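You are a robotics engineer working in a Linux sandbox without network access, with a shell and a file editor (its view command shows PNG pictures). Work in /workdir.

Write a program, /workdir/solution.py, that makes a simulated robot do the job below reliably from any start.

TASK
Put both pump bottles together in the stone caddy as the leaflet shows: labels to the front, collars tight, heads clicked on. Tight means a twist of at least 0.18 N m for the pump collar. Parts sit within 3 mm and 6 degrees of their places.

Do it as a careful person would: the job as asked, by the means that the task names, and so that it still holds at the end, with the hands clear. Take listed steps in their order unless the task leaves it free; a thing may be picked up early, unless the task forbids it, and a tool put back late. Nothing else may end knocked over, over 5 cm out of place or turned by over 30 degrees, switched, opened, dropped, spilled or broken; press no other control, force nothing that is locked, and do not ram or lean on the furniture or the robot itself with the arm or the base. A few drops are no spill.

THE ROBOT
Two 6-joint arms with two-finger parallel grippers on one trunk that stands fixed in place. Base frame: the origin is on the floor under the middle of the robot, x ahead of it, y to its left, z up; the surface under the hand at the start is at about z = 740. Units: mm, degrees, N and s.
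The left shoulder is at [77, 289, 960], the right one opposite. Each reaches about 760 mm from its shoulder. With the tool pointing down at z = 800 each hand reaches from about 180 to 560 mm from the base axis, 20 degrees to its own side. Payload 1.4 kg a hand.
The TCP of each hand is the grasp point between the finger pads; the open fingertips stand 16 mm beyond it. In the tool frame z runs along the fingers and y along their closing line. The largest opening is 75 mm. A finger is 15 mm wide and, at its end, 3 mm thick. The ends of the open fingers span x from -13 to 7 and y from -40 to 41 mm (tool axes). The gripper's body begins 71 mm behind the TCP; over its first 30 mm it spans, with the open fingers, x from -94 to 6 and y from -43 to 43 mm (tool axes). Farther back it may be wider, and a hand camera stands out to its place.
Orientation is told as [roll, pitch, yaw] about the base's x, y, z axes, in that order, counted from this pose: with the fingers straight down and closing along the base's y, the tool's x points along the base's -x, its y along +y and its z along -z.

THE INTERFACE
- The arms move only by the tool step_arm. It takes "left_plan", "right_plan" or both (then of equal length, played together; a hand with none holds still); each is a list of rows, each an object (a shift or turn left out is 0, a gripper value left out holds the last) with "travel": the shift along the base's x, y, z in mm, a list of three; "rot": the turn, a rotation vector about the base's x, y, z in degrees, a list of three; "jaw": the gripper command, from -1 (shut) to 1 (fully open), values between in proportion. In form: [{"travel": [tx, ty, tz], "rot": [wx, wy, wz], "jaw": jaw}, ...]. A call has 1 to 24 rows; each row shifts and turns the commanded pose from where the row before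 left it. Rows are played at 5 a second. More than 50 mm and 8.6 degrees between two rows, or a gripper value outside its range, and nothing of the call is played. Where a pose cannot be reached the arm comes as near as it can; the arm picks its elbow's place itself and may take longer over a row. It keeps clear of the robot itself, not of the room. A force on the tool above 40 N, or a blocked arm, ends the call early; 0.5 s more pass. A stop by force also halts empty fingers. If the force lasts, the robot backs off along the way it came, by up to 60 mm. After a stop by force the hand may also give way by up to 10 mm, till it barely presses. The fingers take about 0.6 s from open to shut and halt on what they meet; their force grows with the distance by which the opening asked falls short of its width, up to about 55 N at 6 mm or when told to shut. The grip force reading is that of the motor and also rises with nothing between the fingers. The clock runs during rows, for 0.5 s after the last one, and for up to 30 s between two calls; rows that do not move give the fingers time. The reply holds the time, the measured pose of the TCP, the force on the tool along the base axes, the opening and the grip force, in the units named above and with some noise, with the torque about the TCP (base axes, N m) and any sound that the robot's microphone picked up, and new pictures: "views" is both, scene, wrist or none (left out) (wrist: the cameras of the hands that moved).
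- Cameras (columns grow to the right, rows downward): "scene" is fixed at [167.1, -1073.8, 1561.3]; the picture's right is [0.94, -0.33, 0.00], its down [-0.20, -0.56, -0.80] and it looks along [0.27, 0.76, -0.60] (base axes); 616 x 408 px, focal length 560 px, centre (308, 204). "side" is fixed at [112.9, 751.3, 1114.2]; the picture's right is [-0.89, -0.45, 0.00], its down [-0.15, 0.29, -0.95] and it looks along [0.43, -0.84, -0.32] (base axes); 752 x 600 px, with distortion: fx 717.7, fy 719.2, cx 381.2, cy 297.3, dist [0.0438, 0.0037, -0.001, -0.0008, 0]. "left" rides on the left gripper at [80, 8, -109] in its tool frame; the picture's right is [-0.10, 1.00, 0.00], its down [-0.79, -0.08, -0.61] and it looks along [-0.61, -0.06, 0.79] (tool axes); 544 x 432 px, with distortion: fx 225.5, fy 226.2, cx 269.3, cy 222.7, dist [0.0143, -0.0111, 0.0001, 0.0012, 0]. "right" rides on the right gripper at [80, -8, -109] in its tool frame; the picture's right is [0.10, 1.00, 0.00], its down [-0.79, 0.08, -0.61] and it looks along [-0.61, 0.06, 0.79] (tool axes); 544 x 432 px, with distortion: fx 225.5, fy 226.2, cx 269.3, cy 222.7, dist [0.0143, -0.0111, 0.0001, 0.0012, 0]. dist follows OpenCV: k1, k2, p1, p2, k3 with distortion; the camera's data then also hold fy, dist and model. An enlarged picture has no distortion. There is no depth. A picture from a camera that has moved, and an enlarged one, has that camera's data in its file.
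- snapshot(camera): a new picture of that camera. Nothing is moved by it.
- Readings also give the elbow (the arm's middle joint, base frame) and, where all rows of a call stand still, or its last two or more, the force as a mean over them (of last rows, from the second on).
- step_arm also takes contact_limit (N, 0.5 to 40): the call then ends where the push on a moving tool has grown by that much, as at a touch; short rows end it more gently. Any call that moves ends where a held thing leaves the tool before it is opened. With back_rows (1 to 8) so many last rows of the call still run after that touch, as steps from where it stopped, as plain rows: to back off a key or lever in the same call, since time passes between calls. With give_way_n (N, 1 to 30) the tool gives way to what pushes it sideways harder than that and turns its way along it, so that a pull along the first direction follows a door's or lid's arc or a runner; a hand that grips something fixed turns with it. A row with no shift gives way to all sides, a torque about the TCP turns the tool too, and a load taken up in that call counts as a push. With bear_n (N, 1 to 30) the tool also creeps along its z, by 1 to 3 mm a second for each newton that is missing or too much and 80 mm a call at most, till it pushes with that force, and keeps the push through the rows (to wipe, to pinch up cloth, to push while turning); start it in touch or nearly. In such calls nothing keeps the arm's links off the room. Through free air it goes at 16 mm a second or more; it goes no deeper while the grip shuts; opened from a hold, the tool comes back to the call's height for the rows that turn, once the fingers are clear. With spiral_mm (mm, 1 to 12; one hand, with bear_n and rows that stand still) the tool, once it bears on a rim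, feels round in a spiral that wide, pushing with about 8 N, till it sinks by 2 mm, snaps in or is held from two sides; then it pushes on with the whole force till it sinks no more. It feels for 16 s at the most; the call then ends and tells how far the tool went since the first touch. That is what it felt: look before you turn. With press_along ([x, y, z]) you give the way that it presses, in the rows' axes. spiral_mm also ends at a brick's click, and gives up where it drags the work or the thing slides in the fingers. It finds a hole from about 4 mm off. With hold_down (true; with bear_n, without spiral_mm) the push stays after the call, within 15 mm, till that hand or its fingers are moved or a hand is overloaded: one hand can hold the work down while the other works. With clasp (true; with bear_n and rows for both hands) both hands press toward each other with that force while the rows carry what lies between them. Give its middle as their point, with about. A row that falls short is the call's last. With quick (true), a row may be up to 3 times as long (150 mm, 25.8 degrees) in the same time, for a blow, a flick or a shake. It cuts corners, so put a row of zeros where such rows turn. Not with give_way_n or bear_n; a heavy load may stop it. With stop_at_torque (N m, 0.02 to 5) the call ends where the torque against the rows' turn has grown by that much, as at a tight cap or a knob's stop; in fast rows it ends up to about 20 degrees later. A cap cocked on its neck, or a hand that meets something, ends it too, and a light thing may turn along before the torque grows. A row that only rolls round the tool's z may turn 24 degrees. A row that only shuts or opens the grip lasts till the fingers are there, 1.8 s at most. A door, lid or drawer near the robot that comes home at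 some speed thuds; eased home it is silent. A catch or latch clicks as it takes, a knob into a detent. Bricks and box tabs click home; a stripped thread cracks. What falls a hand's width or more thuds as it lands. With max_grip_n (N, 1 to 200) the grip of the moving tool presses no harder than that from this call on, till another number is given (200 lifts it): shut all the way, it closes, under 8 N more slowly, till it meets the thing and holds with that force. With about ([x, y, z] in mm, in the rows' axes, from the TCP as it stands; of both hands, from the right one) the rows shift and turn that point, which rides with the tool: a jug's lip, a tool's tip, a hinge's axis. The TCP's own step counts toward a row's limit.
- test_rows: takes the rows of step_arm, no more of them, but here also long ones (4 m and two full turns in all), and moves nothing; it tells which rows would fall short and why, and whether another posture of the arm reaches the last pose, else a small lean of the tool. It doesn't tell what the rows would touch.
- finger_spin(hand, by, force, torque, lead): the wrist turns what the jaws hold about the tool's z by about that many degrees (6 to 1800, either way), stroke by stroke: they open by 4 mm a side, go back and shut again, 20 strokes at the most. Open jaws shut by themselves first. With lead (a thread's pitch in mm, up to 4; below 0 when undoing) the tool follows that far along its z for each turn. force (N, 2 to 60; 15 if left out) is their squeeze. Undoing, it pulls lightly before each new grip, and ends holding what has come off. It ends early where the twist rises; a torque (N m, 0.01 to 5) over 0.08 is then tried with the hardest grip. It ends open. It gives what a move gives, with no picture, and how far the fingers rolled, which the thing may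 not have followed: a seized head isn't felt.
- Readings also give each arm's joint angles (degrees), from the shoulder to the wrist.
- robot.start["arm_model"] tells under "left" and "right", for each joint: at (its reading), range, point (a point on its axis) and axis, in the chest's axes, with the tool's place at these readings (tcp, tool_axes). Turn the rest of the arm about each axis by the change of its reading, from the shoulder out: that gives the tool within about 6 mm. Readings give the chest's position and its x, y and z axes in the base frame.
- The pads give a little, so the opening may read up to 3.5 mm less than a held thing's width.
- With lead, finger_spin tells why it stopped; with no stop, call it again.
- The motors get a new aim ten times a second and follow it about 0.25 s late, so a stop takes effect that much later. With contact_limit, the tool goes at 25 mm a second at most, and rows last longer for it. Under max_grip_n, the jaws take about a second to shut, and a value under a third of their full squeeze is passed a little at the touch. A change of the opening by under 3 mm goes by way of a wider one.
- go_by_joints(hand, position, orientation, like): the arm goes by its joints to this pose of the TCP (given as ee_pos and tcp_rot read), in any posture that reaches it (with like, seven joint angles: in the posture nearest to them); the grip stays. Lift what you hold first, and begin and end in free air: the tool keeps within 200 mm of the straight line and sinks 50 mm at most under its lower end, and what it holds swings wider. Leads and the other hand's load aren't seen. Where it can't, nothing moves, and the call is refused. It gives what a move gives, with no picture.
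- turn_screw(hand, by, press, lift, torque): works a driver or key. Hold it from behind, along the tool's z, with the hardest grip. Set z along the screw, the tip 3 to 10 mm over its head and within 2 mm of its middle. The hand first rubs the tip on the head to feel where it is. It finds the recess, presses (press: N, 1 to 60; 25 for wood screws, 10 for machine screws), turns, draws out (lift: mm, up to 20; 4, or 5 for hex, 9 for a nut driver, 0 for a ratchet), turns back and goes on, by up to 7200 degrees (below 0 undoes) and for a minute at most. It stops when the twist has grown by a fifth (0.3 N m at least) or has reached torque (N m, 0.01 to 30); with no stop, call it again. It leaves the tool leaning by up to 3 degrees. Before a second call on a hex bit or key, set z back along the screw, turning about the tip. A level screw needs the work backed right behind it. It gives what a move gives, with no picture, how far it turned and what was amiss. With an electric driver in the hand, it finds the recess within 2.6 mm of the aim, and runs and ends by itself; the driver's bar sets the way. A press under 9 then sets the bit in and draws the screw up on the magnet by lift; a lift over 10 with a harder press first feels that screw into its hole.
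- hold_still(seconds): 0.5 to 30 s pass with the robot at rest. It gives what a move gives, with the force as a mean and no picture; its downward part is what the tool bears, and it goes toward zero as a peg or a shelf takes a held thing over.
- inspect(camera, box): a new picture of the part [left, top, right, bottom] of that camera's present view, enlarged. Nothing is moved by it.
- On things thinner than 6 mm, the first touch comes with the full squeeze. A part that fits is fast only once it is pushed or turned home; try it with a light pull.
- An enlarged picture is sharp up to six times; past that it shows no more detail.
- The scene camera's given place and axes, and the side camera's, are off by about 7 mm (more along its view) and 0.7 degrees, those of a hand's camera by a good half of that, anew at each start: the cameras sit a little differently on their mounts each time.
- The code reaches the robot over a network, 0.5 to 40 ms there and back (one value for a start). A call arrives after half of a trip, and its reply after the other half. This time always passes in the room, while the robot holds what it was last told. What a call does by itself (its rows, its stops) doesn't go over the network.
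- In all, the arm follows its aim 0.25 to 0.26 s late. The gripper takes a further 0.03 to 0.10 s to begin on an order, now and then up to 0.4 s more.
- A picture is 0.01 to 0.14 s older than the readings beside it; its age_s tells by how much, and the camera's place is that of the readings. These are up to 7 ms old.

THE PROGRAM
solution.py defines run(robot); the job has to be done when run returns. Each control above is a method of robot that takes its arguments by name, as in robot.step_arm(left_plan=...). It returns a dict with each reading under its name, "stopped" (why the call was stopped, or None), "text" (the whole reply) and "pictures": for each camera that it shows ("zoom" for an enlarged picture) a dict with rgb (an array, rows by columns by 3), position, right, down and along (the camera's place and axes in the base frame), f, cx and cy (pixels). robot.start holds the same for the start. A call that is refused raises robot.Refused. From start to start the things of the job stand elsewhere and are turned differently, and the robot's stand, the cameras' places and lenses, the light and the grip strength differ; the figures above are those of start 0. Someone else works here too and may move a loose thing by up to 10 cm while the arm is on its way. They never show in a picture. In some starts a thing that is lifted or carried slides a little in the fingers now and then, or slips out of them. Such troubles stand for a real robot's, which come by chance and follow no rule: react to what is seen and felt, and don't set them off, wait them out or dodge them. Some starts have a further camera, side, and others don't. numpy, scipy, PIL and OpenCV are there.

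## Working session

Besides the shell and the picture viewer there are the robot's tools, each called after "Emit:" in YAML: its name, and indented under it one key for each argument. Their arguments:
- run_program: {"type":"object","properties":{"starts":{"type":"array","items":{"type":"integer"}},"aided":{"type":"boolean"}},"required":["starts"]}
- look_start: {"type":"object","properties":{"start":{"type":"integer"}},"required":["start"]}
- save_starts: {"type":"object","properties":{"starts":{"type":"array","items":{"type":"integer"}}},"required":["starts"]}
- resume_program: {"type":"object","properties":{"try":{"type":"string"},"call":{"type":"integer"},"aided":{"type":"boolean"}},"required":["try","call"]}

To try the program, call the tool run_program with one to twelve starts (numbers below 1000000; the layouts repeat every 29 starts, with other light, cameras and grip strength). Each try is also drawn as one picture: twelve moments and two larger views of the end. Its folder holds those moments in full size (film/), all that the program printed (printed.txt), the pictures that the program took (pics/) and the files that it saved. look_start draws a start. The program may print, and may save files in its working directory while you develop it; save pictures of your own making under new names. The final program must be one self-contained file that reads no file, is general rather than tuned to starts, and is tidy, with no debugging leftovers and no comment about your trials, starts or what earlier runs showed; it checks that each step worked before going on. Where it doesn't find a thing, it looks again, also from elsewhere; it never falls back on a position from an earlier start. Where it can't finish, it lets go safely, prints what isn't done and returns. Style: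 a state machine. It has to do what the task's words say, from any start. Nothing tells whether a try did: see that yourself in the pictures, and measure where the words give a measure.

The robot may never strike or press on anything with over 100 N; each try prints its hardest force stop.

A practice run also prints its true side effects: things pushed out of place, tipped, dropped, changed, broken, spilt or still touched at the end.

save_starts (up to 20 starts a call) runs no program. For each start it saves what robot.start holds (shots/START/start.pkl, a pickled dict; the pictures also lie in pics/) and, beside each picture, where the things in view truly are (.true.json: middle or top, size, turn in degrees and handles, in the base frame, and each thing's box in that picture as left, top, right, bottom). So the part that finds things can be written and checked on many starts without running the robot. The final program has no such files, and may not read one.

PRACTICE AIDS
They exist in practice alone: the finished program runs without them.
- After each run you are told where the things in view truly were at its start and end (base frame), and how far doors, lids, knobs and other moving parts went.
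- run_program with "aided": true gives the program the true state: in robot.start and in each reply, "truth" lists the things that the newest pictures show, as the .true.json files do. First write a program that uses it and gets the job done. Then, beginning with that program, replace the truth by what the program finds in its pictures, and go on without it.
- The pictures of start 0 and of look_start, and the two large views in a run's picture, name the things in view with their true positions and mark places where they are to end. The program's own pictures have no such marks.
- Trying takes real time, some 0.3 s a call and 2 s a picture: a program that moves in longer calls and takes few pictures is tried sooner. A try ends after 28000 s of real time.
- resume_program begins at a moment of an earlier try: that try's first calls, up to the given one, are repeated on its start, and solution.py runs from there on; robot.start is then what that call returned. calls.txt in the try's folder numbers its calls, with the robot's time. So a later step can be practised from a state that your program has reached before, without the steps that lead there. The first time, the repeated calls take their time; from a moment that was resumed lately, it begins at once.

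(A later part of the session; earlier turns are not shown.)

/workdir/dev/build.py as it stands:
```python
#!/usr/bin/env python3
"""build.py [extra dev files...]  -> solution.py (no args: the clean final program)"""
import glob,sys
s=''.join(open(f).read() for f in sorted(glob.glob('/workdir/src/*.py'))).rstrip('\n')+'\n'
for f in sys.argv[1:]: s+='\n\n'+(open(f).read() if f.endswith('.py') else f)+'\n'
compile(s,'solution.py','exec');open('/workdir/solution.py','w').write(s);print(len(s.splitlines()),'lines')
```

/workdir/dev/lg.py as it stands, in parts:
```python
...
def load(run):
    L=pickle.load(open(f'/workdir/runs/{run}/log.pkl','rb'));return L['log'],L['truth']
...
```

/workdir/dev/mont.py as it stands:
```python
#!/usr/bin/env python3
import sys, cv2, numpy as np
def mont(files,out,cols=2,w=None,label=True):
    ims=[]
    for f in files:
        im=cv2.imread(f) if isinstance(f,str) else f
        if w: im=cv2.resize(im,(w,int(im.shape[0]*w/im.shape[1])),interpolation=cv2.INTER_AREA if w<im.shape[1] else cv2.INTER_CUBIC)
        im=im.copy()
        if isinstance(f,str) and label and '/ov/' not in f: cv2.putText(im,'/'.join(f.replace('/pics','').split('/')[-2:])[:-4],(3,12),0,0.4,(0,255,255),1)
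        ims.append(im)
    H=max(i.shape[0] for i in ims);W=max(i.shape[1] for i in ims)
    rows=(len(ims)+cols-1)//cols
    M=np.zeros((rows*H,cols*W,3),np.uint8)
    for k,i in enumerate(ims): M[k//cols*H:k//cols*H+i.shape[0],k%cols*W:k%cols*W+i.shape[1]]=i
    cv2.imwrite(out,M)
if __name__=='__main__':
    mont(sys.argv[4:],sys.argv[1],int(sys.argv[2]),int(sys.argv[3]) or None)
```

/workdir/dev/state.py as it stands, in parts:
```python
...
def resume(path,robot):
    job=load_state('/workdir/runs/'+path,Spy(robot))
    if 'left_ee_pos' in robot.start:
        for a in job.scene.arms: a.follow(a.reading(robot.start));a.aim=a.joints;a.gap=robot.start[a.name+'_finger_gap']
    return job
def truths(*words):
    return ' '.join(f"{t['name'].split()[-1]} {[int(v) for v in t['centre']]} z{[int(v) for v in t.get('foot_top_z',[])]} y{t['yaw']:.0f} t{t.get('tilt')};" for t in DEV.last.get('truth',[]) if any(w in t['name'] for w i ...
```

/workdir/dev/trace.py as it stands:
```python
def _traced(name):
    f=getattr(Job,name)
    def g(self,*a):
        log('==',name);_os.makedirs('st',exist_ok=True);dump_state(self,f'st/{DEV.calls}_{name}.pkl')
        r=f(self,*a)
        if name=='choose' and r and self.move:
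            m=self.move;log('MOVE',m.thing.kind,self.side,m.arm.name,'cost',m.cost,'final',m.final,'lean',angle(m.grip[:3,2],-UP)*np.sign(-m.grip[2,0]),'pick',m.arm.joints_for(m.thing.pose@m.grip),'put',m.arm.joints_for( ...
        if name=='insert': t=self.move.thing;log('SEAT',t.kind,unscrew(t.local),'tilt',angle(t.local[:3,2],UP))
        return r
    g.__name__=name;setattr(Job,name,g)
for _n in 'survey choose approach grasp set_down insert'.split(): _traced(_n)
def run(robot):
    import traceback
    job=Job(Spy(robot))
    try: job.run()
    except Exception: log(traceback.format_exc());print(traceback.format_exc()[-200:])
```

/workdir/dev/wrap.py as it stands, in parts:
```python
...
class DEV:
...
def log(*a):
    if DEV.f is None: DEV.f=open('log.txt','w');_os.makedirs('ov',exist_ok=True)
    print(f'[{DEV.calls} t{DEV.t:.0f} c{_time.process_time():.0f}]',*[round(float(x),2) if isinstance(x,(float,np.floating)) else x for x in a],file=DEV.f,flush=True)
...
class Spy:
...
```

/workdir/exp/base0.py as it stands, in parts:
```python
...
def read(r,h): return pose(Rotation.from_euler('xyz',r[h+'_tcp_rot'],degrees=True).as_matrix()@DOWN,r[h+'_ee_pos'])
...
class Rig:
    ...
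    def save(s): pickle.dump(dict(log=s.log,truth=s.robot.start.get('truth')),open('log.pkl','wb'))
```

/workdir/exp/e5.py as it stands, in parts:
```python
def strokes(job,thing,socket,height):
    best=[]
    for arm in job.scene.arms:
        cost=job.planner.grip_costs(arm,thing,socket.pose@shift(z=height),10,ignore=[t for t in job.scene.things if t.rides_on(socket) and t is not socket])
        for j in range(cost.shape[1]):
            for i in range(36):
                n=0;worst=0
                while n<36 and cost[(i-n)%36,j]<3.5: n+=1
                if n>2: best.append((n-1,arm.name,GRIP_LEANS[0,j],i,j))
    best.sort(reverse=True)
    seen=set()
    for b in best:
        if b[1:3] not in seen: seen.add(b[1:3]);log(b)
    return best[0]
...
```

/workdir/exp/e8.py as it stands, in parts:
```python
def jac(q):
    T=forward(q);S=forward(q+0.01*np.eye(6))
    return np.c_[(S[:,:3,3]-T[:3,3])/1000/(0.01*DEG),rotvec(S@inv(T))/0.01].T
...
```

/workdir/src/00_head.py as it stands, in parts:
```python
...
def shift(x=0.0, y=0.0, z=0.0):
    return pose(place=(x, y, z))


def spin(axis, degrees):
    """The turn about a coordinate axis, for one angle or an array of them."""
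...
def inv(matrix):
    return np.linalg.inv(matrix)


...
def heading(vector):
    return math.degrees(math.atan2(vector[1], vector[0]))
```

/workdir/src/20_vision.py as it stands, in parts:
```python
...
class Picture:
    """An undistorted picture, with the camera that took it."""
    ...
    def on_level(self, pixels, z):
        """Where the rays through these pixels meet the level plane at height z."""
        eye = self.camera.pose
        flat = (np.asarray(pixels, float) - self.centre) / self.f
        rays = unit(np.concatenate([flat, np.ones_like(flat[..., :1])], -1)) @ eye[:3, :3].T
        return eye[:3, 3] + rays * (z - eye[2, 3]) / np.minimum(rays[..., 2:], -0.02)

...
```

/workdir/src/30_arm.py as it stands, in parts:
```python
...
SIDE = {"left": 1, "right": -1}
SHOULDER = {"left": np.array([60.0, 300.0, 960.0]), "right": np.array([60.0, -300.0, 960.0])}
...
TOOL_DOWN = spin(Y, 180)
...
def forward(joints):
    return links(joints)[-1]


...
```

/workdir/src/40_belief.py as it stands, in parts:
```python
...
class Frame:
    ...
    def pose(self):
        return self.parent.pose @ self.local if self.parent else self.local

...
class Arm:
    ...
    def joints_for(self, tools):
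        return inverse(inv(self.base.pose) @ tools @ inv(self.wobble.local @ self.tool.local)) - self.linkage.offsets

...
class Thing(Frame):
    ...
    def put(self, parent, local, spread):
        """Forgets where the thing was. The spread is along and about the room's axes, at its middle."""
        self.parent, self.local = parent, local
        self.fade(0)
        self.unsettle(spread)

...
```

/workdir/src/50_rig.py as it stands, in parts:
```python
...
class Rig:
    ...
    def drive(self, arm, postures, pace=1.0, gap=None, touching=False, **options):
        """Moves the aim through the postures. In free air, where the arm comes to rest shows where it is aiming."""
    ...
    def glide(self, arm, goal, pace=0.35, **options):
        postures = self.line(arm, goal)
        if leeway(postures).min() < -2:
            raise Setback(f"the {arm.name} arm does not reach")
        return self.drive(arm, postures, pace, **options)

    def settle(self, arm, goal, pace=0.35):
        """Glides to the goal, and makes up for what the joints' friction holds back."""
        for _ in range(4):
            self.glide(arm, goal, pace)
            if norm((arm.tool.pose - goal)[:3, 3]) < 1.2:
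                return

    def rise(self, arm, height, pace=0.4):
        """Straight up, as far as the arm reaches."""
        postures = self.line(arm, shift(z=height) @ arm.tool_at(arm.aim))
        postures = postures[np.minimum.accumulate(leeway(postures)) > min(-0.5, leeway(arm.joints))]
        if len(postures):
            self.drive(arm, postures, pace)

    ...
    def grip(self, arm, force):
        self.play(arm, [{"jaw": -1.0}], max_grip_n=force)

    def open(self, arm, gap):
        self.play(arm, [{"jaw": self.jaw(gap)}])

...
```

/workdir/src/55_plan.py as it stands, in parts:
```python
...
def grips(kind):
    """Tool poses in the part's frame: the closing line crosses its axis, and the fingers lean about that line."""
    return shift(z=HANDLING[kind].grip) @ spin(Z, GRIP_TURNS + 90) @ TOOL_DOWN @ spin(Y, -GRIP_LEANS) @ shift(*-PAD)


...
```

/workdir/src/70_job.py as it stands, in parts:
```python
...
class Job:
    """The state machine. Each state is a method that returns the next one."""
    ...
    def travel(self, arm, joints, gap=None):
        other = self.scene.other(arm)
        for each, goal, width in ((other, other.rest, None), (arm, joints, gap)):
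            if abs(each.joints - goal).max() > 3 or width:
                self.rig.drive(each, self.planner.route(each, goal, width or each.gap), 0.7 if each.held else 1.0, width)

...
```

```bash
cd /workdir && sed -n '/^def strokes/,/^def run/p' exp/e5.py | head -n -1 | grep -v "seen" | sed 's/    for b in best:$//' > exp/h.py; sed -n '/^def jac/,/^def run/p' exp/e8.py | head -n -1 >> exp/h.py; cat > exp/e9.py <<'EOF'
def run(robot):
    import traceback,pickle
    job=resume('019_start9/st/14_press.pkl',robot);rig=job.rig;D=[]
    try:
        socket=job.socket('green');m=job.move;arm,thing=m.arm,m.thing;arm.held=None;thing.put(socket,shift(z=144.6),(.5,.5,.5,1,1,1))
        G=m.grip;rig.settle(arm,thing.pose@G);rig.grip(arm,20)
        rig.drive(arm,arm.joints_for(thing.pose@spin(Z,np.linspace(0,40,5))@G),.5,touching=True);log('R',truths('head','piston','dish'))
        rig.drive(arm,arm.joints_for(thing.pose@spin(Z,np.linspace(40,0,5))@G),.5,touching=True);log('R',truths('head','piston','dish'))
        rig.glide(arm,shift(z=8)@thing.pose@G,.1,touching=True);log('R',truths('head','piston','dish'))
        rig.glide(arm,thing.pose@G,.1,touching=True)
        rig.open(arm,46);rig.rise(arm,40);log('R',truths('head','piston','dish'))
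        side='amber';thing=job.stacks[side][4];socket=job.socket(side)
        n,name,lean,i,j=strokes(job,thing,socket,101);log('R',n,name,lean);G=grips('collar')[i,j]
        h=101.0
        job.travel(arm,arm.joints_for(socket.pose@shift(z=h+60)@G),55)
        def arc(a,b): return arm.joints_for(socket.pose@shift(z=h-1)@spin(Z,-np.linspace(a,b,2+int(abs(a-b)/10))[1:])@G)
        def now(): return -heading((inv(socket.pose)@arm.tool.pose@inv(G))[:3,0])%360
        rig.glide(arm,socket.pose@shift(z=h)@G)
        for k in range(9):
            rig.grip(arm,30)
            st=rig.drive(arm,arc(0,n*10),0.8,touching=True,stop_at_torque=0.25);a=now()
            log('R',a,truths('collar','wash','caddy'))
            if st: break
            rig.open(arm,55);h-=n*10/180
            rig.drive(arm,arc(a,0),1)
        rig.open(arm,55);rig.drive(arm,arc(a,30),1);rig.grip(arm,200)
        for a in range(33,100,3):
            st=rig.drive(arm,arc(a-3,a),0.3,touching=True)
            log('R',a,now(),rig.reply['right_ft_torque'],rig.reply.get('heard'),[t['yaw'] for t in DEV.last['truth'] if any(w in t['name'] for w in ('collar','wash','caddy'))])
            if st or rig.reply.get('heard') or rig.reply['right_ft_torque'][2]>1.3: break
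        rig.open(arm,55);rig.rise(arm,60)
        P=shift(400,-330,740)@spin(Z,20)@TOOL_DOWN@spin(Y,-25)@shift(z=-16);job.travel(arm,arm.joints_for(shift(z=40)@P),0.1)
        rig.glide(arm,P,.2,touching=True);q=arm.joints_for(shift(z=-2)@P);rng=np.random.default_rng(0)
        for k in range(40):
            f=np.r_[rng.normal(0,.25,2),-1]*rng.uniform(2,12)
            rig.drive(arm,[q+np.degrees(jac(q).T@np.r_[f,0,0,0]/[80,80,80,20,20,20])+rng.normal(0,[0,0,0,.3,.3,2])],.2,touching=True)
            r=rig.reply;tau=-jac(arm.joints).T@np.r_[r['right_contact_force'],r['right_ft_torque']];D.append((arm.aim-arm.joints,tau))
        rig.drive(arm,[q],.2,touching=True);rig.rise(arm,50)
        D=np.array(D);log('R K',[(float(np.polyfit(np.radians(D[:,0,i]),D[:,1,i],1)[0].round(1)),float(np.corrcoef(D[:,0,i],D[:,1,i])[0,1].round(2))) for i in range(6)]);np.save('D.npy',D)
    except Exception: log(traceback.format_exc())
EOF
python dev/build.py dev/wrap.py dev/state.py dev/aid.py dev/trace.py exp/h.py exp/e9.py; tail -1 runs/019_start9/calls.txt
```

```text
1480 lines
406 428.3 s inspect
```

Emit:
resume_program:
  try: "019_start9"
  call: 403
  aided: true

```text
start 9: the program ran to its end; ended at 633 s after 116 calls; force stops 33, the hardest at 52 N; side effects: none; picture: runs/020_start9/film.png
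truly, at the start (base frame, mm): stone caddy middle [514.0, -137.0, 756.0], turned -94.0 degrees; hand wash bottle middle [650.0, 68.0, 794.0], turned -49.0 degrees; pump barrel middle [505.0, -426.0, 752.0], turned -121.0 degrees; pump spring middle [363.0, -125.0, 753.0], turned 5.0 degrees; pump piston middle [628.0, -188.0, 764.0], turned -141.0 degrees; dish soap bottle middle [555.0, 156.0, 794.0], turned -70.0 degrees; pump barrel middle [369.0, -391.0, 751.0], turned 18.0 degrees; pump spring middle [599.0, -109.0, 753.0], turned -177.0 degrees; pump piston middle [412.0, -158.0, 764.0], turned -42.0 degrees; pump collar middle [401.0, 7.0, 755.0], turned -54.0 degrees; pump head middle [474.0, 189.0, 752.0], turned -157.0 degrees; pump collar middle [440.0, 105.0, 755.0], turned -50.0 degrees; pump head middle [579.0, 287.0, 752.0], turned -84.0 degrees; pump stand middle [622.0, -365.0, 778.0], turned -90.0 degrees
truly, at the end (base frame, mm): stone caddy middle [493.0, -134.0, 756.0], turned -122.0 degrees; hand wash bottle middle [521.0, -90.0, 802.0], turned -124.0 degrees; pump piston middle [520.0, -90.0, 880.0], turned 132.0 degrees; dish soap bottle middle [467.0, -178.0, 802.0], turned -122.0 degrees; pump piston middle [467.0, -178.0, 880.0], turned -21.0 degrees; pump collar middle [467.0, -178.0, 858.0], turned -77.0 degrees; pump head middle [474.0, 189.0, 752.0], turned -157.0 degrees; pump collar middle [521.0, -90.0, 858.0], turned -177.0 degrees; pump head middle [458.0, -172.0, 906.0], turned -122.0 degrees; pump stand middle [622.0, -365.0, 778.0], turned -90.0 degrees
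```

```bash
cd /workdir && W=230 dev/L 020_start9 | grep -E "\] (R) |Error|File|STOP" | sed -E 's/^\[([0-9]+) t[0-9]+ c([0-9]+)\]/\1/; s/right.*-> \[[^]]*\]//' | tail -48
```

```text
57 R 60 55.29 [0.01, 0.2, 0.96] None [-94.0, -96.0, -49.0, -142.0]
58 R 63 57.99 [-0.02, 0.35, 0.84] None [-94.0, -97.0, -49.0, -145.0]
59 R 66 61.36 [-0.02, 0.02, 0.83] None [-96.0, -98.0, -51.0, -147.0]
60 R 69 63.84 [-0.05, 0.22, 0.99] None [-97.0, -100.0, -52.0, -149.0]
61 R 72 66.84 [-0.08, 0.28, 1.07] None [-99.0, -101.0, -54.0, -152.0]
62 R 75 69.71 [-0.08, 0.23, 1.07] None [-101.0, -104.0, -56.0, -154.0]
63 R 78 73.07 [-0.01, -0.07, 0.9] None [-104.0, -106.0, -59.0, -157.0]
64 R 81 75.47 [0.13, -0.09, 0.9] None [-106.0, -108.0, -61.0, -160.0]
65 R 84 78.59 [0.0, 0.02, 0.95] None [-108.0, -111.0, -63.0, -163.0]
66 R 87 81.99 [-0.03, 0.06, 0.88] None [-111.0, -114.0, -66.0, -166.0]
67 R 90 84.98 [0.03, 0.07, 1.0] None [-114.0, -117.0, -69.0, -169.0]
68 R 93 87.91 [0.02, -0.07, 0.89] None [-116.0, -119.0, -71.0, -172.0]
69 R 96 90.84 [0.02, 0.01, 0.92] None [-119.0, -122.0, -74.0, -175.0]
70 R 99 94.29 [0.05, -0.06, 0.91] None [-122.0, -124.0, -77.0, -178.0]
78  F [-6.1 0.8 22.7] T [-0.06, 0.05, 0.0] gap 1.3 7.4 STOP stopped in row 5 (right hand): the force on the tool passed its limit at 52 N (the readings are from afte
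79  F [-7.2 0.2 22. ] T [0.0, 0.04, 0.03] gap 0.4 3.0 STOP stopped in row 5 (right hand): the force on the tool passed its limit at 45 N (the readings are from after
80  F [-6.8 0.6 21.4] T [-0.07, 0.09, -0.06] gap 0.4 2.8 STOP stopped in row 5 (right hand): the force on the tool passed its limit at 48 N (the readings are from a
81  F [-6.6 -0.7 23.3] T [-0.03, 0.13, -0.01] gap 0.4 2.5 STOP stopped in row 6 (right hand): the force on the tool passed its limit at 49 N (the readings are from aft
82  F [-3.6 -1.8 20.5] T [-0.07, 0.07, 0.03] gap 0.4 2.1 STOP stopped in row 5 (right hand): the force on the tool passed its limit at 46 N (the readings are from af
83  F [-5.6 -0.6 21.6] T [-0.02, 0.12, -0.01] gap 0.3 2.3 STOP stopped in row 3 (right hand): the force on the tool passed its limit at 50 N (the readings are from 
84  F [-5.6 -0.1 20.5] T [-0.11, 0.1, 0.0] gap 0.3 1.6 STOP stopped in row 3 (right hand): the force on the tool passed its limit at 49 N (the readings are from afte
86  F [-7.2 -1.1 21.3] T [-0.05, 0.08, 0.04] gap 0.3 1.6 STOP stopped in row 2 (right hand): the force on the tool passed its limit at 42 N (the readings are from aft
87  F [-7.6 -0.4 22.8] T [-0.07, 0.11, 0.03] gap 0.3 2.1 STOP stopped in row 5 (right hand): the force on the tool passed its limit at 44 N (the readings are from af
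89  F [-6.9 -0.5 20.3] T [-0.07, 0.13, -0.02] gap 0.3 1.7 STOP stopped in row 4 (right hand): the force on the tool passed its limit at 42 N (the readings are from aft
90  F [-7.1 0.6 20. ] T [-0.03, 0.1, -0.02] gap 0.3 1.2 STOP stopped in row 4 (right hand): the force on the tool passed its limit at 45 N (the readings are from aft
92  F [-7.2 -0.1 19.7] T [-0.08, 0.06, -0.02] gap 0.2 1.8 STOP stopped in row 3 (right hand): the force on the tool passed its limit at 45 N (the readings are from a
93  F [-5.4 -0.1 22. ] T [-0.04, 0.12, 0.02] gap 0.2 1.4 STOP stopped in row 5 (right hand): the force on the tool passed its limit at 42 N (the readings are from af
94  F [-6.9 0.3 19.2] T [-0.08, 0.04, -0.01] gap 0.2 1.6 STOP stopped in row 4 (right hand): the force on the tool passed its limit at 43 N (the readings are from afte
96  F [-7.4 0.6 21.5] T [-0.08, 0.11, 0.02] gap 0.2 0.7 STOP stopped in row 3 (right hand): the force on the tool passed its limit at 46 N (the readings are from aft
97  F [-5.6 1.4 19.3] T [-0.02, 0.12, 0.01] gap 0.2 0.8 STOP stopped in row 2 (right hand): the force on the tool passed its limit at 41 N (the readings are from after
98  F [-7.7 -0.5 20. ] T [-0.03, 0.1, 0.0] gap 0.2 1.0 STOP stopped in row 4 (right hand): the force on the tool passed its limit at 46 N (the readings are from after
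99  F [-6.3 0.3 22. ] T [-0.05, 0.13, 0.02] gap 0.2 0.5 STOP stopped in row 5 (right hand): the force on the tool passed its limit at 46 N (the readings are from af
100  F [-7.5 1.3 22.9] T [-0.04, 0.09, -0.02] gap 0.2 1.2 STOP stopped in row 4 (right hand): the force on the tool passed its limit at 50 N (the readings are from a
101  F [-7.5 0.2 22.4] T [-0.02, 0.15, -0.02] gap 0.2 0.6 STOP stopped in row 5 (right hand): the force on the tool passed its limit at 52 N (the readings are from a
102  F [-6.5 0.1 20.4] T [0.0, 0.1, 0.01] gap 0.2 0.9 STOP stopped in row 4 (right hand): the force on the tool passed its limit at 50 N (the readings are from afte
103  F [-6.4 0.9 23.1] T [0.0, 0.08, 0.06] gap 0.2 1.2 STOP stopped in row 5 (right hand): the force on the tool passed its limit at 42 N (the readings are from afte
104  F [-6.8 0.1 23.8] T [-0.03, 0.17, -0.01] gap 0.2 0.2 STOP stopped in row 5 (right hand): the force on the tool passed its limit at 49 N (the readings are from 
105  F [-6.9 -0.2 21.6] T [-0.01, 0.11, 0.03] gap 0.2 0.5 STOP stopped in row 4 (right hand): the force on the tool passed its limit at 49 N (the readings are from 
106  F [-6.5 -1.4 21. ] T [0.01, 0.16, 0.03] gap 0.1 0.1 STOP stopped in row 5 (right hand): the force on the tool passed its limit at 52 N (the readings are from a
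107  F [-5.3 0.3 19.6] T [0.0, 0.11, -0.03] gap 0.1 0.1 STOP stopped in row 5 (right hand): the force on the tool passed its limit at 48 N (the readings are from afte
108  F [-5.9 -0.8 22. ] T [-0.05, 0.07, 0.03] gap 0.1 0.0 STOP stopped in row 5 (right hand): the force on the tool passed its limit at 51 N (the readings are from a
109  F [-6.5 -0.9 24.1] T [-0.03, 0.1, 0.02] gap 0.1 0.0 STOP stopped in row 7 (right hand): the force on the tool passed its limit at 45 N (the readings are from 
110  F [-5.1 -0.1 20.1] T [0.01, 0.16, 0.03] gap 0.1 0.1 STOP stopped in row 3 (right hand): the force on the tool passed its limit at 44 N (the readings are from af
111  F [-5.7 -0.9 21.7] T [-0.05, 0.11, -0.02] gap 0.1 0.0 STOP stopped in row 5 (right hand): the force on the tool passed its limit at 47 N (the readings are from
112  F [-7.3 0. 23.9] T [-0.06, 0.11, 0.03] gap 0.1 0.1 STOP stopped in row 5 (right hand): the force on the tool passed its limit at 47 N (the readings are from af
113  F [-5.4 -0.7 22. ] T [-0.1, 0.09, -0.02] gap 0.1 0.1 STOP stopped in row 4 (right hand): the force on the tool passed its limit at 46 N (the readings are from 
114  F [-6.4 0.8 20.3] T [-0.04, 0.11, -0.01] gap 0.1 0.0 STOP stopped in row 4 (right hand): the force on the tool passed its limit at 42 N (the readings are from aft
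116 R K [(93.9, 0.46), (117.1, 0.63), (237.6, 0.73), (24.7, 0.32), (6.6, 0.19), (6.7, 0.53)]
```

```bash
cd /workdir && W=250 dev/L 020_start9 | grep -E "\] (R) |Error|File|STOP" | sed -E 's/^\[([0-9]+) t[0-9]+ c([0-9]+)\]/\1/; s/right.*-> \[[^]]*\]//' | head -22;  W=150 dev/L 020_start9 '^\[7[3-8] '
```

```text
5 R piston [517, -84, 880] z[856, 904] y165 t0; bottle [511, -188, 802] z[748, 857] y-94 t1; piston [512, -186, 881] z[857, 905] y46 t0; head [503, -193, 907] z[894, 920] y-55 t1;
6 R piston [517, -84, 880] z[856, 904] y165 t0; bottle [511, -188, 802] z[748, 856] y-94 t0; piston [512, -188, 881] z[857, 905] y7 t0; head [501, -188, 907] z[894, 920] y-94 t2;
7 R piston [517, -84, 880] z[856, 904] y165 t0; bottle [510, -189, 806] z[751, 860] y-94 t0; piston [511, -189, 887] z[862, 911] y7 t1; head [500, -188, 912] z[899, 925] y-94 t1;
10 R piston [517, -84, 880] z[856, 904] y165 t0; bottle [511, -189, 802] z[748, 856] y-94 t0; piston [511, -188, 880] z[856, 904] y7 t0; head [501, -188, 906] z[892, 919] y-94 t2;
10 R 16 right 22.5
15 R 164.92 caddy [514, -137, 756] z[740, 772] y-94 t0; bottle [521, -90, 805] z[747, 864] y-94 t8; collar [511, -189, 858] z[844, 873] y-49 t0; collar [526, -97, 866] z[848, 885] y89 t8;
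20 R 163.13 caddy [514, -137, 756] z[740, 772] y-94 t0; bottle [518, -86, 803] z[748, 858] y-95 t2; collar [511, -189, 858] z[844, 873] y-49 t0; collar [519, -88, 864] z[848, 879] y-67 t2;
25 R 161.83 caddy [514, -137, 756] z[740, 772] y-94 t0; bottle [518, -86, 803] z[748, 858] y-95 t1; collar [511, -189, 858] z[844, 873] y-49 t0; collar [519, -86, 863] z[847, 878] y136 t2;
30 R 160.95 caddy [514, -137, 756] z[740, 772] y-94 t0; bottle [517, -85, 802] z[748, 857] y-96 t1; collar [511, -189, 858] z[844, 873] y-49 t0; collar [518, -86, 862] z[846, 877] y-23 t1;
35 R 160.62 caddy [514, -137, 756] z[740, 772] y-94 t0; bottle [518, -85, 805] z[751, 860] y-96 t1; collar [511, -189, 858] z[844, 873] y-49 t0; collar [518, -86, 863] z[848, 879] y179 t1;
40 R 160.32 caddy [514, -137, 756] z[740, 772] y-94 t0; bottle [517, -85, 803] z[748, 857] y-96 t0; collar [511, -189, 858] z[844, 873] y-49 t0; collar [517, -85, 860] z[845, 875] y21 t0;
44  F [4.9 3. 1.1] T [0.01, 0.03, 0.02] gap 41.2 26.0 STOP stopped in row 24 (right hand): the torque grew by the amount asked; the commanded pose is now the measu
44 R 146.18 caddy [514, -137, 756] z[740, 772] y-94 t0; bottle [517, -85, 802] z[748, 856] y-94 t0; collar [511, -189, 858] z[844, 873] y-49 t0; collar [517, -85, 859] z[844, 873] y-124 t0;
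48 R 33 32.84 [0.07, -0.02, 0.07] None [-94.0, -96.0, -49.0, -126.0]
49 R 36 34.12 [0.02, 0.09, 0.34] None [-94.0, -96.0, -49.0, -128.0]
50 R 39 36.88 [-0.06, 0.22, 0.44] None [-94.0, -96.0, -49.0, -130.0]
51 R 42 39.35 [-0.05, 0.28, 0.52] None [-94.0, -96.0, -49.0, -133.0]
52 R 45 41.82 [0.01, 0.29, 0.71] None [-94.0, -96.0, -49.0, -135.0]
53 R 48 44.16 [0.05, 0.15, 0.64] None [-94.0, -96.0, -49.0, -137.0]
54 R 51 47.09 [0.06, 0.18, 0.78] None [-94.0, -96.0, -49.0, -140.0]
55 R 54 50.01 [0.07, 0.08, 0.69] None [-94.0, -96.0, -49.0, -140.0]
56 R 57 53.08 [0.09, -0.12, 0.63] None [-94.0, -96.0, -49.0, -141.0]
[73 t576 c1] right 10 rows [-118. -250.1 -129.1] -> [ 397.3 -333.4 797. ] F [ 2.9 -0.7 -1.7] T [-0.03, 0.05, -0.07] gap 0.3 44.0 
[74 t578 c1] right 6 rows [ -0.6 0.2 -40.5] -> [ 395.8 -333.8 758.4] F [-3.9 -0.7 11.4] T [-0.09, 0.02, 0.01] gap 0.3 44.0 
[75 t579 c1] right 3 rows [-7.3 -1.3 -6.9] -> [ 395.2 -333.9 757.4] F [-5.5 0.4 25.9] T [-0.03, 0.2, -0.05] gap 0.3 43.7 
[76 t580 c1] right 2 rows [-0.5 1.1 -0.3] -> [ 395.1 -333.5 757.2] F [-6.3 -0.4 28.5] T [-0.07, 0.21, -0.03] gap 0.3 43.7 
[77 t581 c1] right 2 rows [1.9 1.4 1. ] -> [ 395.3 -332.8 757. ] F [-6.5 -0.9 27. ] T [0.02, 0.16, -0.05] gap 0.3 43.6 
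[78 t582 c1] right 5 rows [-28.9 -0. -15.5] -> [ 396.2 -333.8 757.3] F [-6.1 0.8 22.7] T [-0.06, 0.05, 0.0] gap 1.3 7.4 STOP stopped in row 5 (right h
```

```bash
cd /workdir && W=330 dev/L 020_start9 '^\[(1[1-9]|20) ' | grep -v "] R"; cat > tmp/t.py <<'EOF'
from dev.lib import *
exec(open('exp/h.py').read())
q=np.array([15.7,38.5,104.9,7.2,8.7,19.2]);J=jac(q)
print(forward(q)[:3,3]+SHOULDER['right'])
for K in ([80,80,80,10,10,10],[80,80,80,40,10,10],[200,200,200,10,10,10],[200,200,200,20,20,20],[160,160,160,40,40,40],[300,300,300,20,20,20],[400,400,400,20,20,20],[400,400,400,15,15,15]):
    print(K,(J@np.diag(1/np.array(K))@J.T@[-3.5,-1,19.6,0,0,0])*[1000,1000,1000,57,57,57])
D=np.load('runs/020_start9/D.npy');print(np.c_[D[:,0],D[:,1]][[0,1,2,10,13,16,20]])
EOF
python tmp/t.py; grep -E "^\[(40|46|5[0-3]) " runs/017_start9/log.txt | grep rows | cut -c1-130
```

```text
[11 t446 c1] right 15 rows [ 4.8 99.6 -26.8] -> [ 529.5 -100.6 948.3] F [-6.2 -1.2 -2.9] T [0.16, -0.41, -0.05] gap 55.1 0.0 right hand out of reach, approached as far as the arm can: row 13 (row 13: joint 4 at its end (1 is at the shoulder); short by 6.0 mm and 4.0 degrees) | 
[12 t448 c1] right 6 rows [ -4.7 7.3 -68.3] -> [510.5 -99. 878.4] F [-8. -3.8 -0.5] T [0.05, -0.03, 0.0] gap 55.1 0.0 
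[13 t449 c1] right 1 rows [0 0 0] {'max_grip_n': 30} -> [512.1 -98.9 879. ] F [-3.4 -1.3 -1. ] T [0.02, -0.03, 0.0] gap 35.0 26.9 
[14 t456 c1] right 24 rows [ 1.3 10.7 -4.5] {'stop_at_torque': 0.25} -> [514.3 -78.4 879. ] F [-4.7 -0.3 6.1] T [0.03, -0.04, 0.09] gap 34.1 26.7 
[15 t457 c1] right 1 rows [ 0.1 -0.2 -0.1] {'stop_at_torque': 0.25} -> [514.6 -77.9 878.7] F [-6.2 -1.1 5.5] T [0.04, -0.07, 0.06] gap 34.2 25.2 
[16 t458 c1] right 1 rows [0 0 0] -> [514.8 -85.8 875.2] F [-0.6 0. 1.3] T [0.09, -0.01, -0.02] gap 55.3 0.1 
[17 t462 c1] right 21 rows [ 0.5 -4.7 -0.1] -> [513.8 -93.6 873.9] F [-5. -1.5 -0.3] T [-0.03, -0.04, -0.02] gap 55.3 0.0 
[18 t464 c1] right 1 rows [0 0 0] {'max_grip_n': 30} -> [515.2 -93.4 873. ] F [-8.9 -3.1 -0.5] T [0.01, -0.03, -0.01] gap 40.9 27.4 
[19 t469 c1] right 24 rows [-0.2 8.2 -2.3] {'stop_at_torque': 0.25} -> [514.2 -79.3 872.4] F [5.9 4. 2.7] T [0.12, 0.03, 0.08] gap 40.9 27.0 
[20 t470 c1] right 2 rows [ 0.3 0.1 -0.2] {'stop_at_torque': 0.25} -> [514.3 -79.4 871.5] F [-6.7 -2.9 0.1] T [0.12, -0.04, 0.08] gap 40.9 27.5 
[ 506.24 -185.84  775.7 ]
[80, 80, 80, 10, 10, 10] [ 54.31  11.29  64.08   2.42 -12.69  -0.49]
[80, 80, 80, 40, 10, 10] [41.56  7.7  59.37  1.53 -9.53 -0.49]
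[200, 200, 200, 10, 10, 10] [32.41  5.3  29.52  1.04 -7.77 -0.47]
[200, 200, 200, 20, 20, 20] [23.5   4.64 26.28  0.98 -5.52 -0.24]
[160, 160, 160, 40, 40, 40] [22.7   5.32 30.42  1.18 -5.22 -0.13]
[300, 300, 300, 20, 20, 20] [18.64  3.31 18.6   0.67 -4.43 -0.24]
[400, 400, 400, 20, 20, 20] [16.21  2.65 14.76  0.52 -3.88 -0.23]
[400, 400, 400, 15, 15, 15] [19.18  2.87 15.84  0.54 -4.63 -0.31]
[[ 0.27  1.44 -0.01  0.48  0.78 -0.72  0.1   6.89  2.72  0.12  0.32 -0.17]
 [ 0.28  1.41  0.12  0.32  0.72 -0.05  0.37  7.57  2.94  0.12  0.21 -0.12]
 [ 0.26  1.23  0.2  -0.02  0.24 -0.56  0.56  7.1   2.6   0.    0.16 -0.15]
 [ 0.31  0.5   0.4   0.72 -0.1  -0.7   1.23  9.61  4.09  0.43 -0.1  -0.07]
 [ 0.26  0.61  0.55  0.66  0.11 -0.96  0.54  9.49  3.43  0.01  0.26 -0.2 ]
 [ 0.19  0.42  0.54 -0.3  -0.26  0.73  1.43  8.46  3.23  0.11 -0.26  0.07]
 [ 0.03  0.49  0.17 -0.33  1.03  0.29  0.7   8.97  3.27  0.06  0.15  0.02]]
[40 t422 c5]     right 2 rows [-0. -0. -2.]  -> [ 509.5 -186.1  928.6] F [0.9 1.1 2.7] T [0.02, 0.04, 0.0] gap 32.8 27.6  right jo
[46 t428 c5]     right 2 rows [-0.  0. -2.]  -> [ 516.  -184.9  924.1] F [-1.7 -0.8 10.3] T [-0.04, 0.08, -0.02] gap 32.8 27.7  ri
[50 t431 c5]     right 2 rows [-0.  0. -2.]  -> [ 522.4 -186.1  922.7] F [-2.4 -0.6 16.1] T [-0.05, 0.15, -0.01] gap 32.8 27.7  ri
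[51 t432 c5]     right 2 rows [-0.  0. -2.]  -> [ 522.9 -185.5  922.5] F [-2.2 -1.1 16. ] T [-0.05, 0.13, 0.01] gap 32.8 27.6  rig
[52 t433 c5]     right 2 rows [-0.  0. -2.]  -> [ 524.3 -185.5  921.9] F [-3.1 -0.3 19.7] T [-0.06, 0.21, -0.05] gap 32.8 27.8  ri
[53 t434 c5]     right 2 rows [-0.  0. -2.]  -> [ 526.1 -185.1  921.1] F [-4.7 -1.2 19.6] T [-0.1, 0.11, -0.04] gap 32.8 27.5  rig
```

```bash
cd /workdir && cat dev/layouts.py; cat > tmp/t.py <<'EOF'
import json,glob,numpy as np
for s in range(20):
    T={}
    for f in glob.glob(f'shots/{s}/pics/*.true.json'):
        for t in json.load(open(f))['things']: T[t['name'],tuple(t['centre'])]=t
    g=lambda n:' '.join(f"({t['centre'][0]:.0f},{t['centre'][1]:.0f};{t['yaw']:.0f})" for t in T.values() if n in t['name'])
    print(s,len(T),'side' if glob.glob(f'shots/{s}/pics/*side.png') else '    ','C',g('caddy'),'B',g('bottle'),'L',g('leaflet'))
EOF
python tmp/t.py; python dev/mont.py tmp/a.png 4 400 $(for s in 1 2 3 4 6 7 8 11 12 13 14 15 16 17 18 19; do echo shots/$s/pics/000_scene.png; done)
```

```text
import json,glob,numpy as np
def layout(s):
    th={}
    for f in glob.glob(f'/workdir/shots/{s}/pics/*.true.json'):
        for t in json.load(open(f))['things']: th[(t['name'],tuple(t['centre']))]=t
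    return list(th.values())
0 14 side C (503,-45;-111) B (620,161;-94) (575,246;-108) L 
1 13 side C (570,-203;-25) B (532,21;-113) (558,150;-90) L 
2 14 side C (521,-40;-95) B (498,114;-58) (645,193;-63) L 
3 14 side C (436,-164;-100) B (540,73;-48) (583,197;-106) L 
4 13 side C (581,34;9) B (604,161;-51) (664,295;-113) L 
5 14 side C (550,-92;-70) B (492,79;7) (668,198;111) L 
6 14 side C (490,-134;-170) B (502,54;103) (733,151;-107) L 
7 14 side C (509,-169;80) B (533,81;-89) (606,48;-103) L 
8 14 side C (466,-25;172) B (521,123;-59) (572,242;-110) L 
9 14 side C (514,-137;-94) B (650,68;-49) (555,156;-70) L 
10 14 side C (575,15;-134) B (565,234;-48) (676,285;69) L 
11 14 side C (435,-167;-74) B (414,52;-88) (472,161;-94) L 
12 14 side C (488,-163;-89) B (627,-37;-96) (649,114;-93) L 
13 14 side C (388,32;155) B (433,211;-94) (585,320;-136) L 
14 14 side C (534,-132;121) B (451,47;-61) (616,57;-145) L 
15 14 side C (574,-157;-80) B (789,-66;-81) (590,62;-86) L 
16 15 side C (475,-58;171) B (533,92;-119) (511,190;-94) L (720,-18;-91)
17 14 side C (470,30;-159) B (522,192;163) (580,309;-129) L 
18 13 side C (600,-12;-94) B (760,59;-57) (663,255;-114) L 
19 14 side C (427,-218;-101) B (537,-65;84) (460,78;148) L 
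```

View /workdir/tmp/a.png

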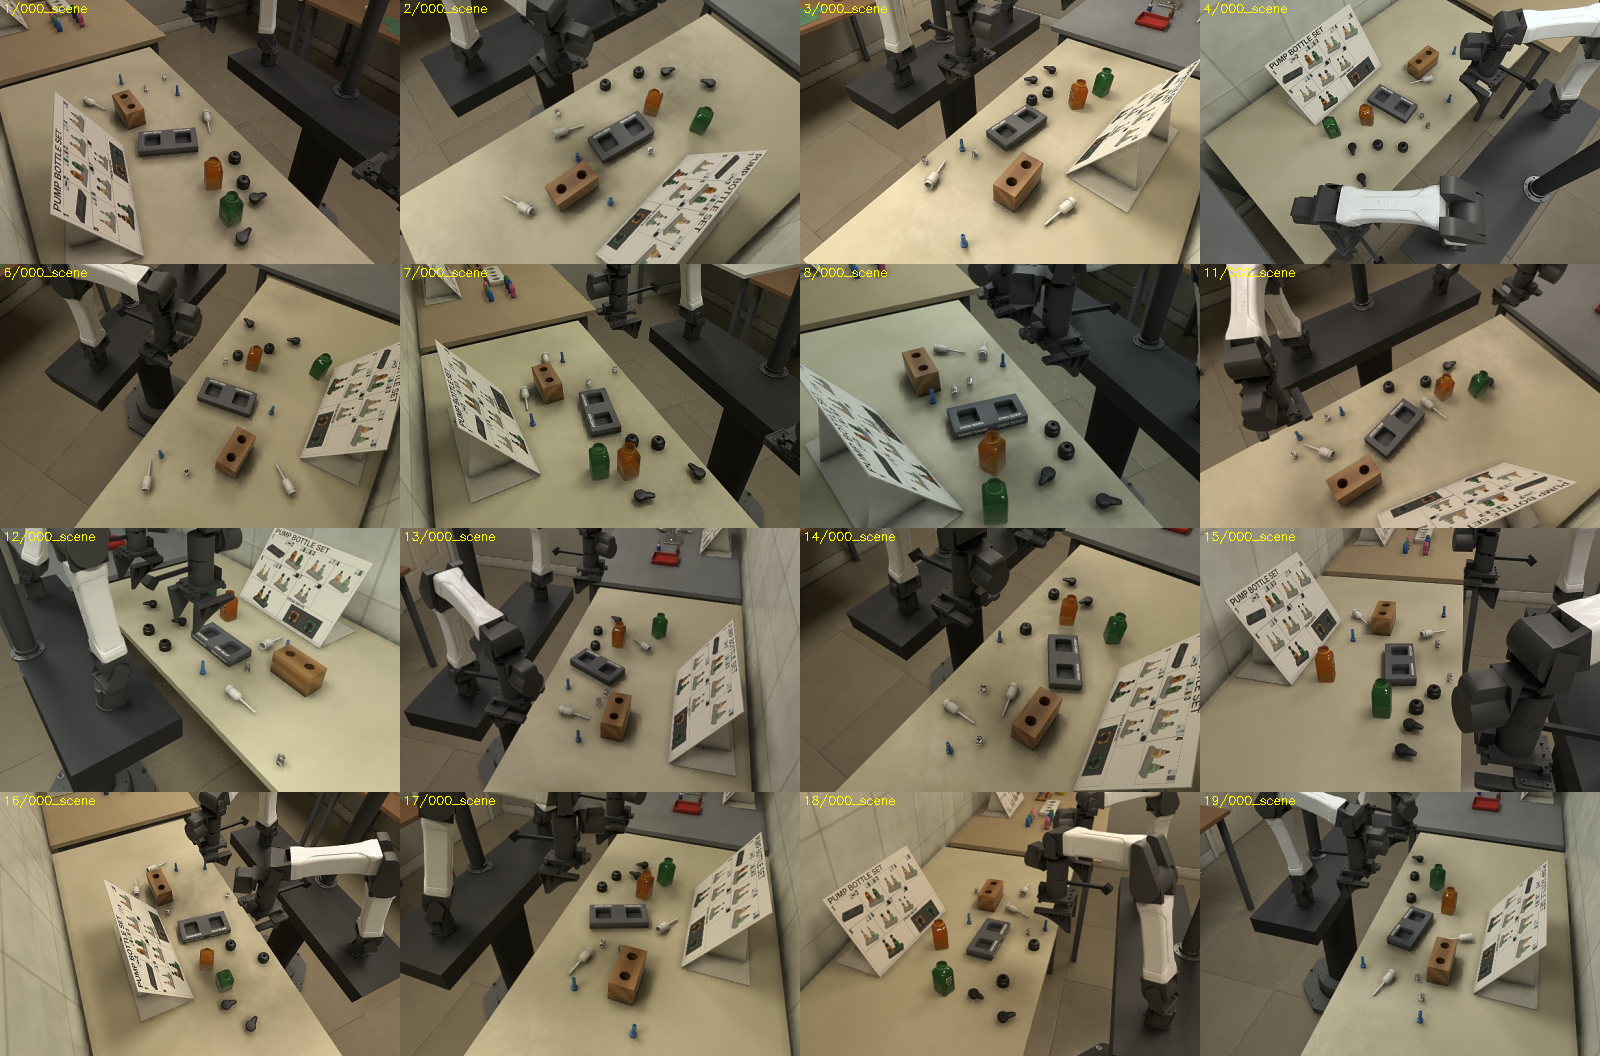

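```bash
cd /workdir && df -h . | tail -1; du -sh runs; cat > exp/e10.py <<'EOF'
def run(robot):
    import traceback,pickle
    DEV.pics=False;job=Job(Spy(robot));rig=job.rig;sc=job.scene;out={'start':robot.start,'views':{}};tr={}
    def grab(c,tag):
        r=robot.snapshot(camera=c.name);w=r['pictures'][c.name];tr.update({(t['name'],tuple(t['centre'])):t for t in r['truth']})
        W,H=c.size;M=np.zeros((H*6,W*6,3),np.uint8);p=Picture(c,w);M[:]=cv2.resize(p.rgb,None,fx=6,fy=6,interpolation=cv2.INTER_CUBIC)
        for i in range(6):
            for j in range(6):
                b=[int(i*W/6),int(j*H/6),math.ceil((i+1)*W/6),math.ceil((j+1)*H/6)]
                g=np.stack(np.meshgrid(np.linspace(b[0],b[2],8),np.linspace(b[1],b[3],8)),-1).reshape(-1,2);P=np.vstack([p.on_level(g,z) for z in (740,800)])
                if not ((P[:,0]>240)&(P[:,0]<850)&(P[:,1]>-700)&(P[:,1]<430)).any(): continue
                z=robot.inspect(camera=c.name,box=b)['pictures']['zoom'];k=6*w['f']/z['f']
                A=np.array([[k,0,6*w['cx']-.5-k*(z['cx']-.5)],[0,k,6*w['cy']-.5-k*(z['cy']-.5)]])
                im=np.ascontiguousarray(z['rgb']);m=cv2.warpAffine(np.ones(im.shape[:2],np.uint8),A,(W*6,H*6),flags=cv2.INTER_NEAREST)>0
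                M[m]=cv2.warpAffine(im,A,(W*6,H*6),flags=cv2.INTER_CUBIC,borderMode=cv2.BORDER_REPLICATE)[m]
        cv2.imwrite(tag+'.jpg',M[...,::-1],[1,97,cv2.IMWRITE_JPEG_SAMPLING_FACTOR,cv2.IMWRITE_JPEG_SAMPLING_FACTOR_444]);out['views'][tag]=(c.name,w,{k:v for k,v in rig.reply.items() if k!='pictures'})
    try:
        for a in sc.arms: rig.drive(a,[a.rest])
        for c in sc.fixed_cameras: grab(c,c.name)
        for a in sc.arms:
            s=SIDE[a.name]
            for tag,q in (('near',[-22*s,-25,100,84,0,0]),('far',[-12*s,5,70,82,0,0])):
                rig.drive(a,[np.array(q,float)]);grab(a.camera,a.name+'_'+tag)
            rig.drive(a,[a.rest])
        out['truth']=list(tr.values());pickle.dump(out,open('views.pkl','wb'))
    except Exception: log(traceback.format_exc());print('ERR')
EOF
python dev/build.py dev/wrap.py exp/e10.py
```

```text
/dev/vda        252G  2.4G   79G   3% /
826M	runs
1373 lines
```

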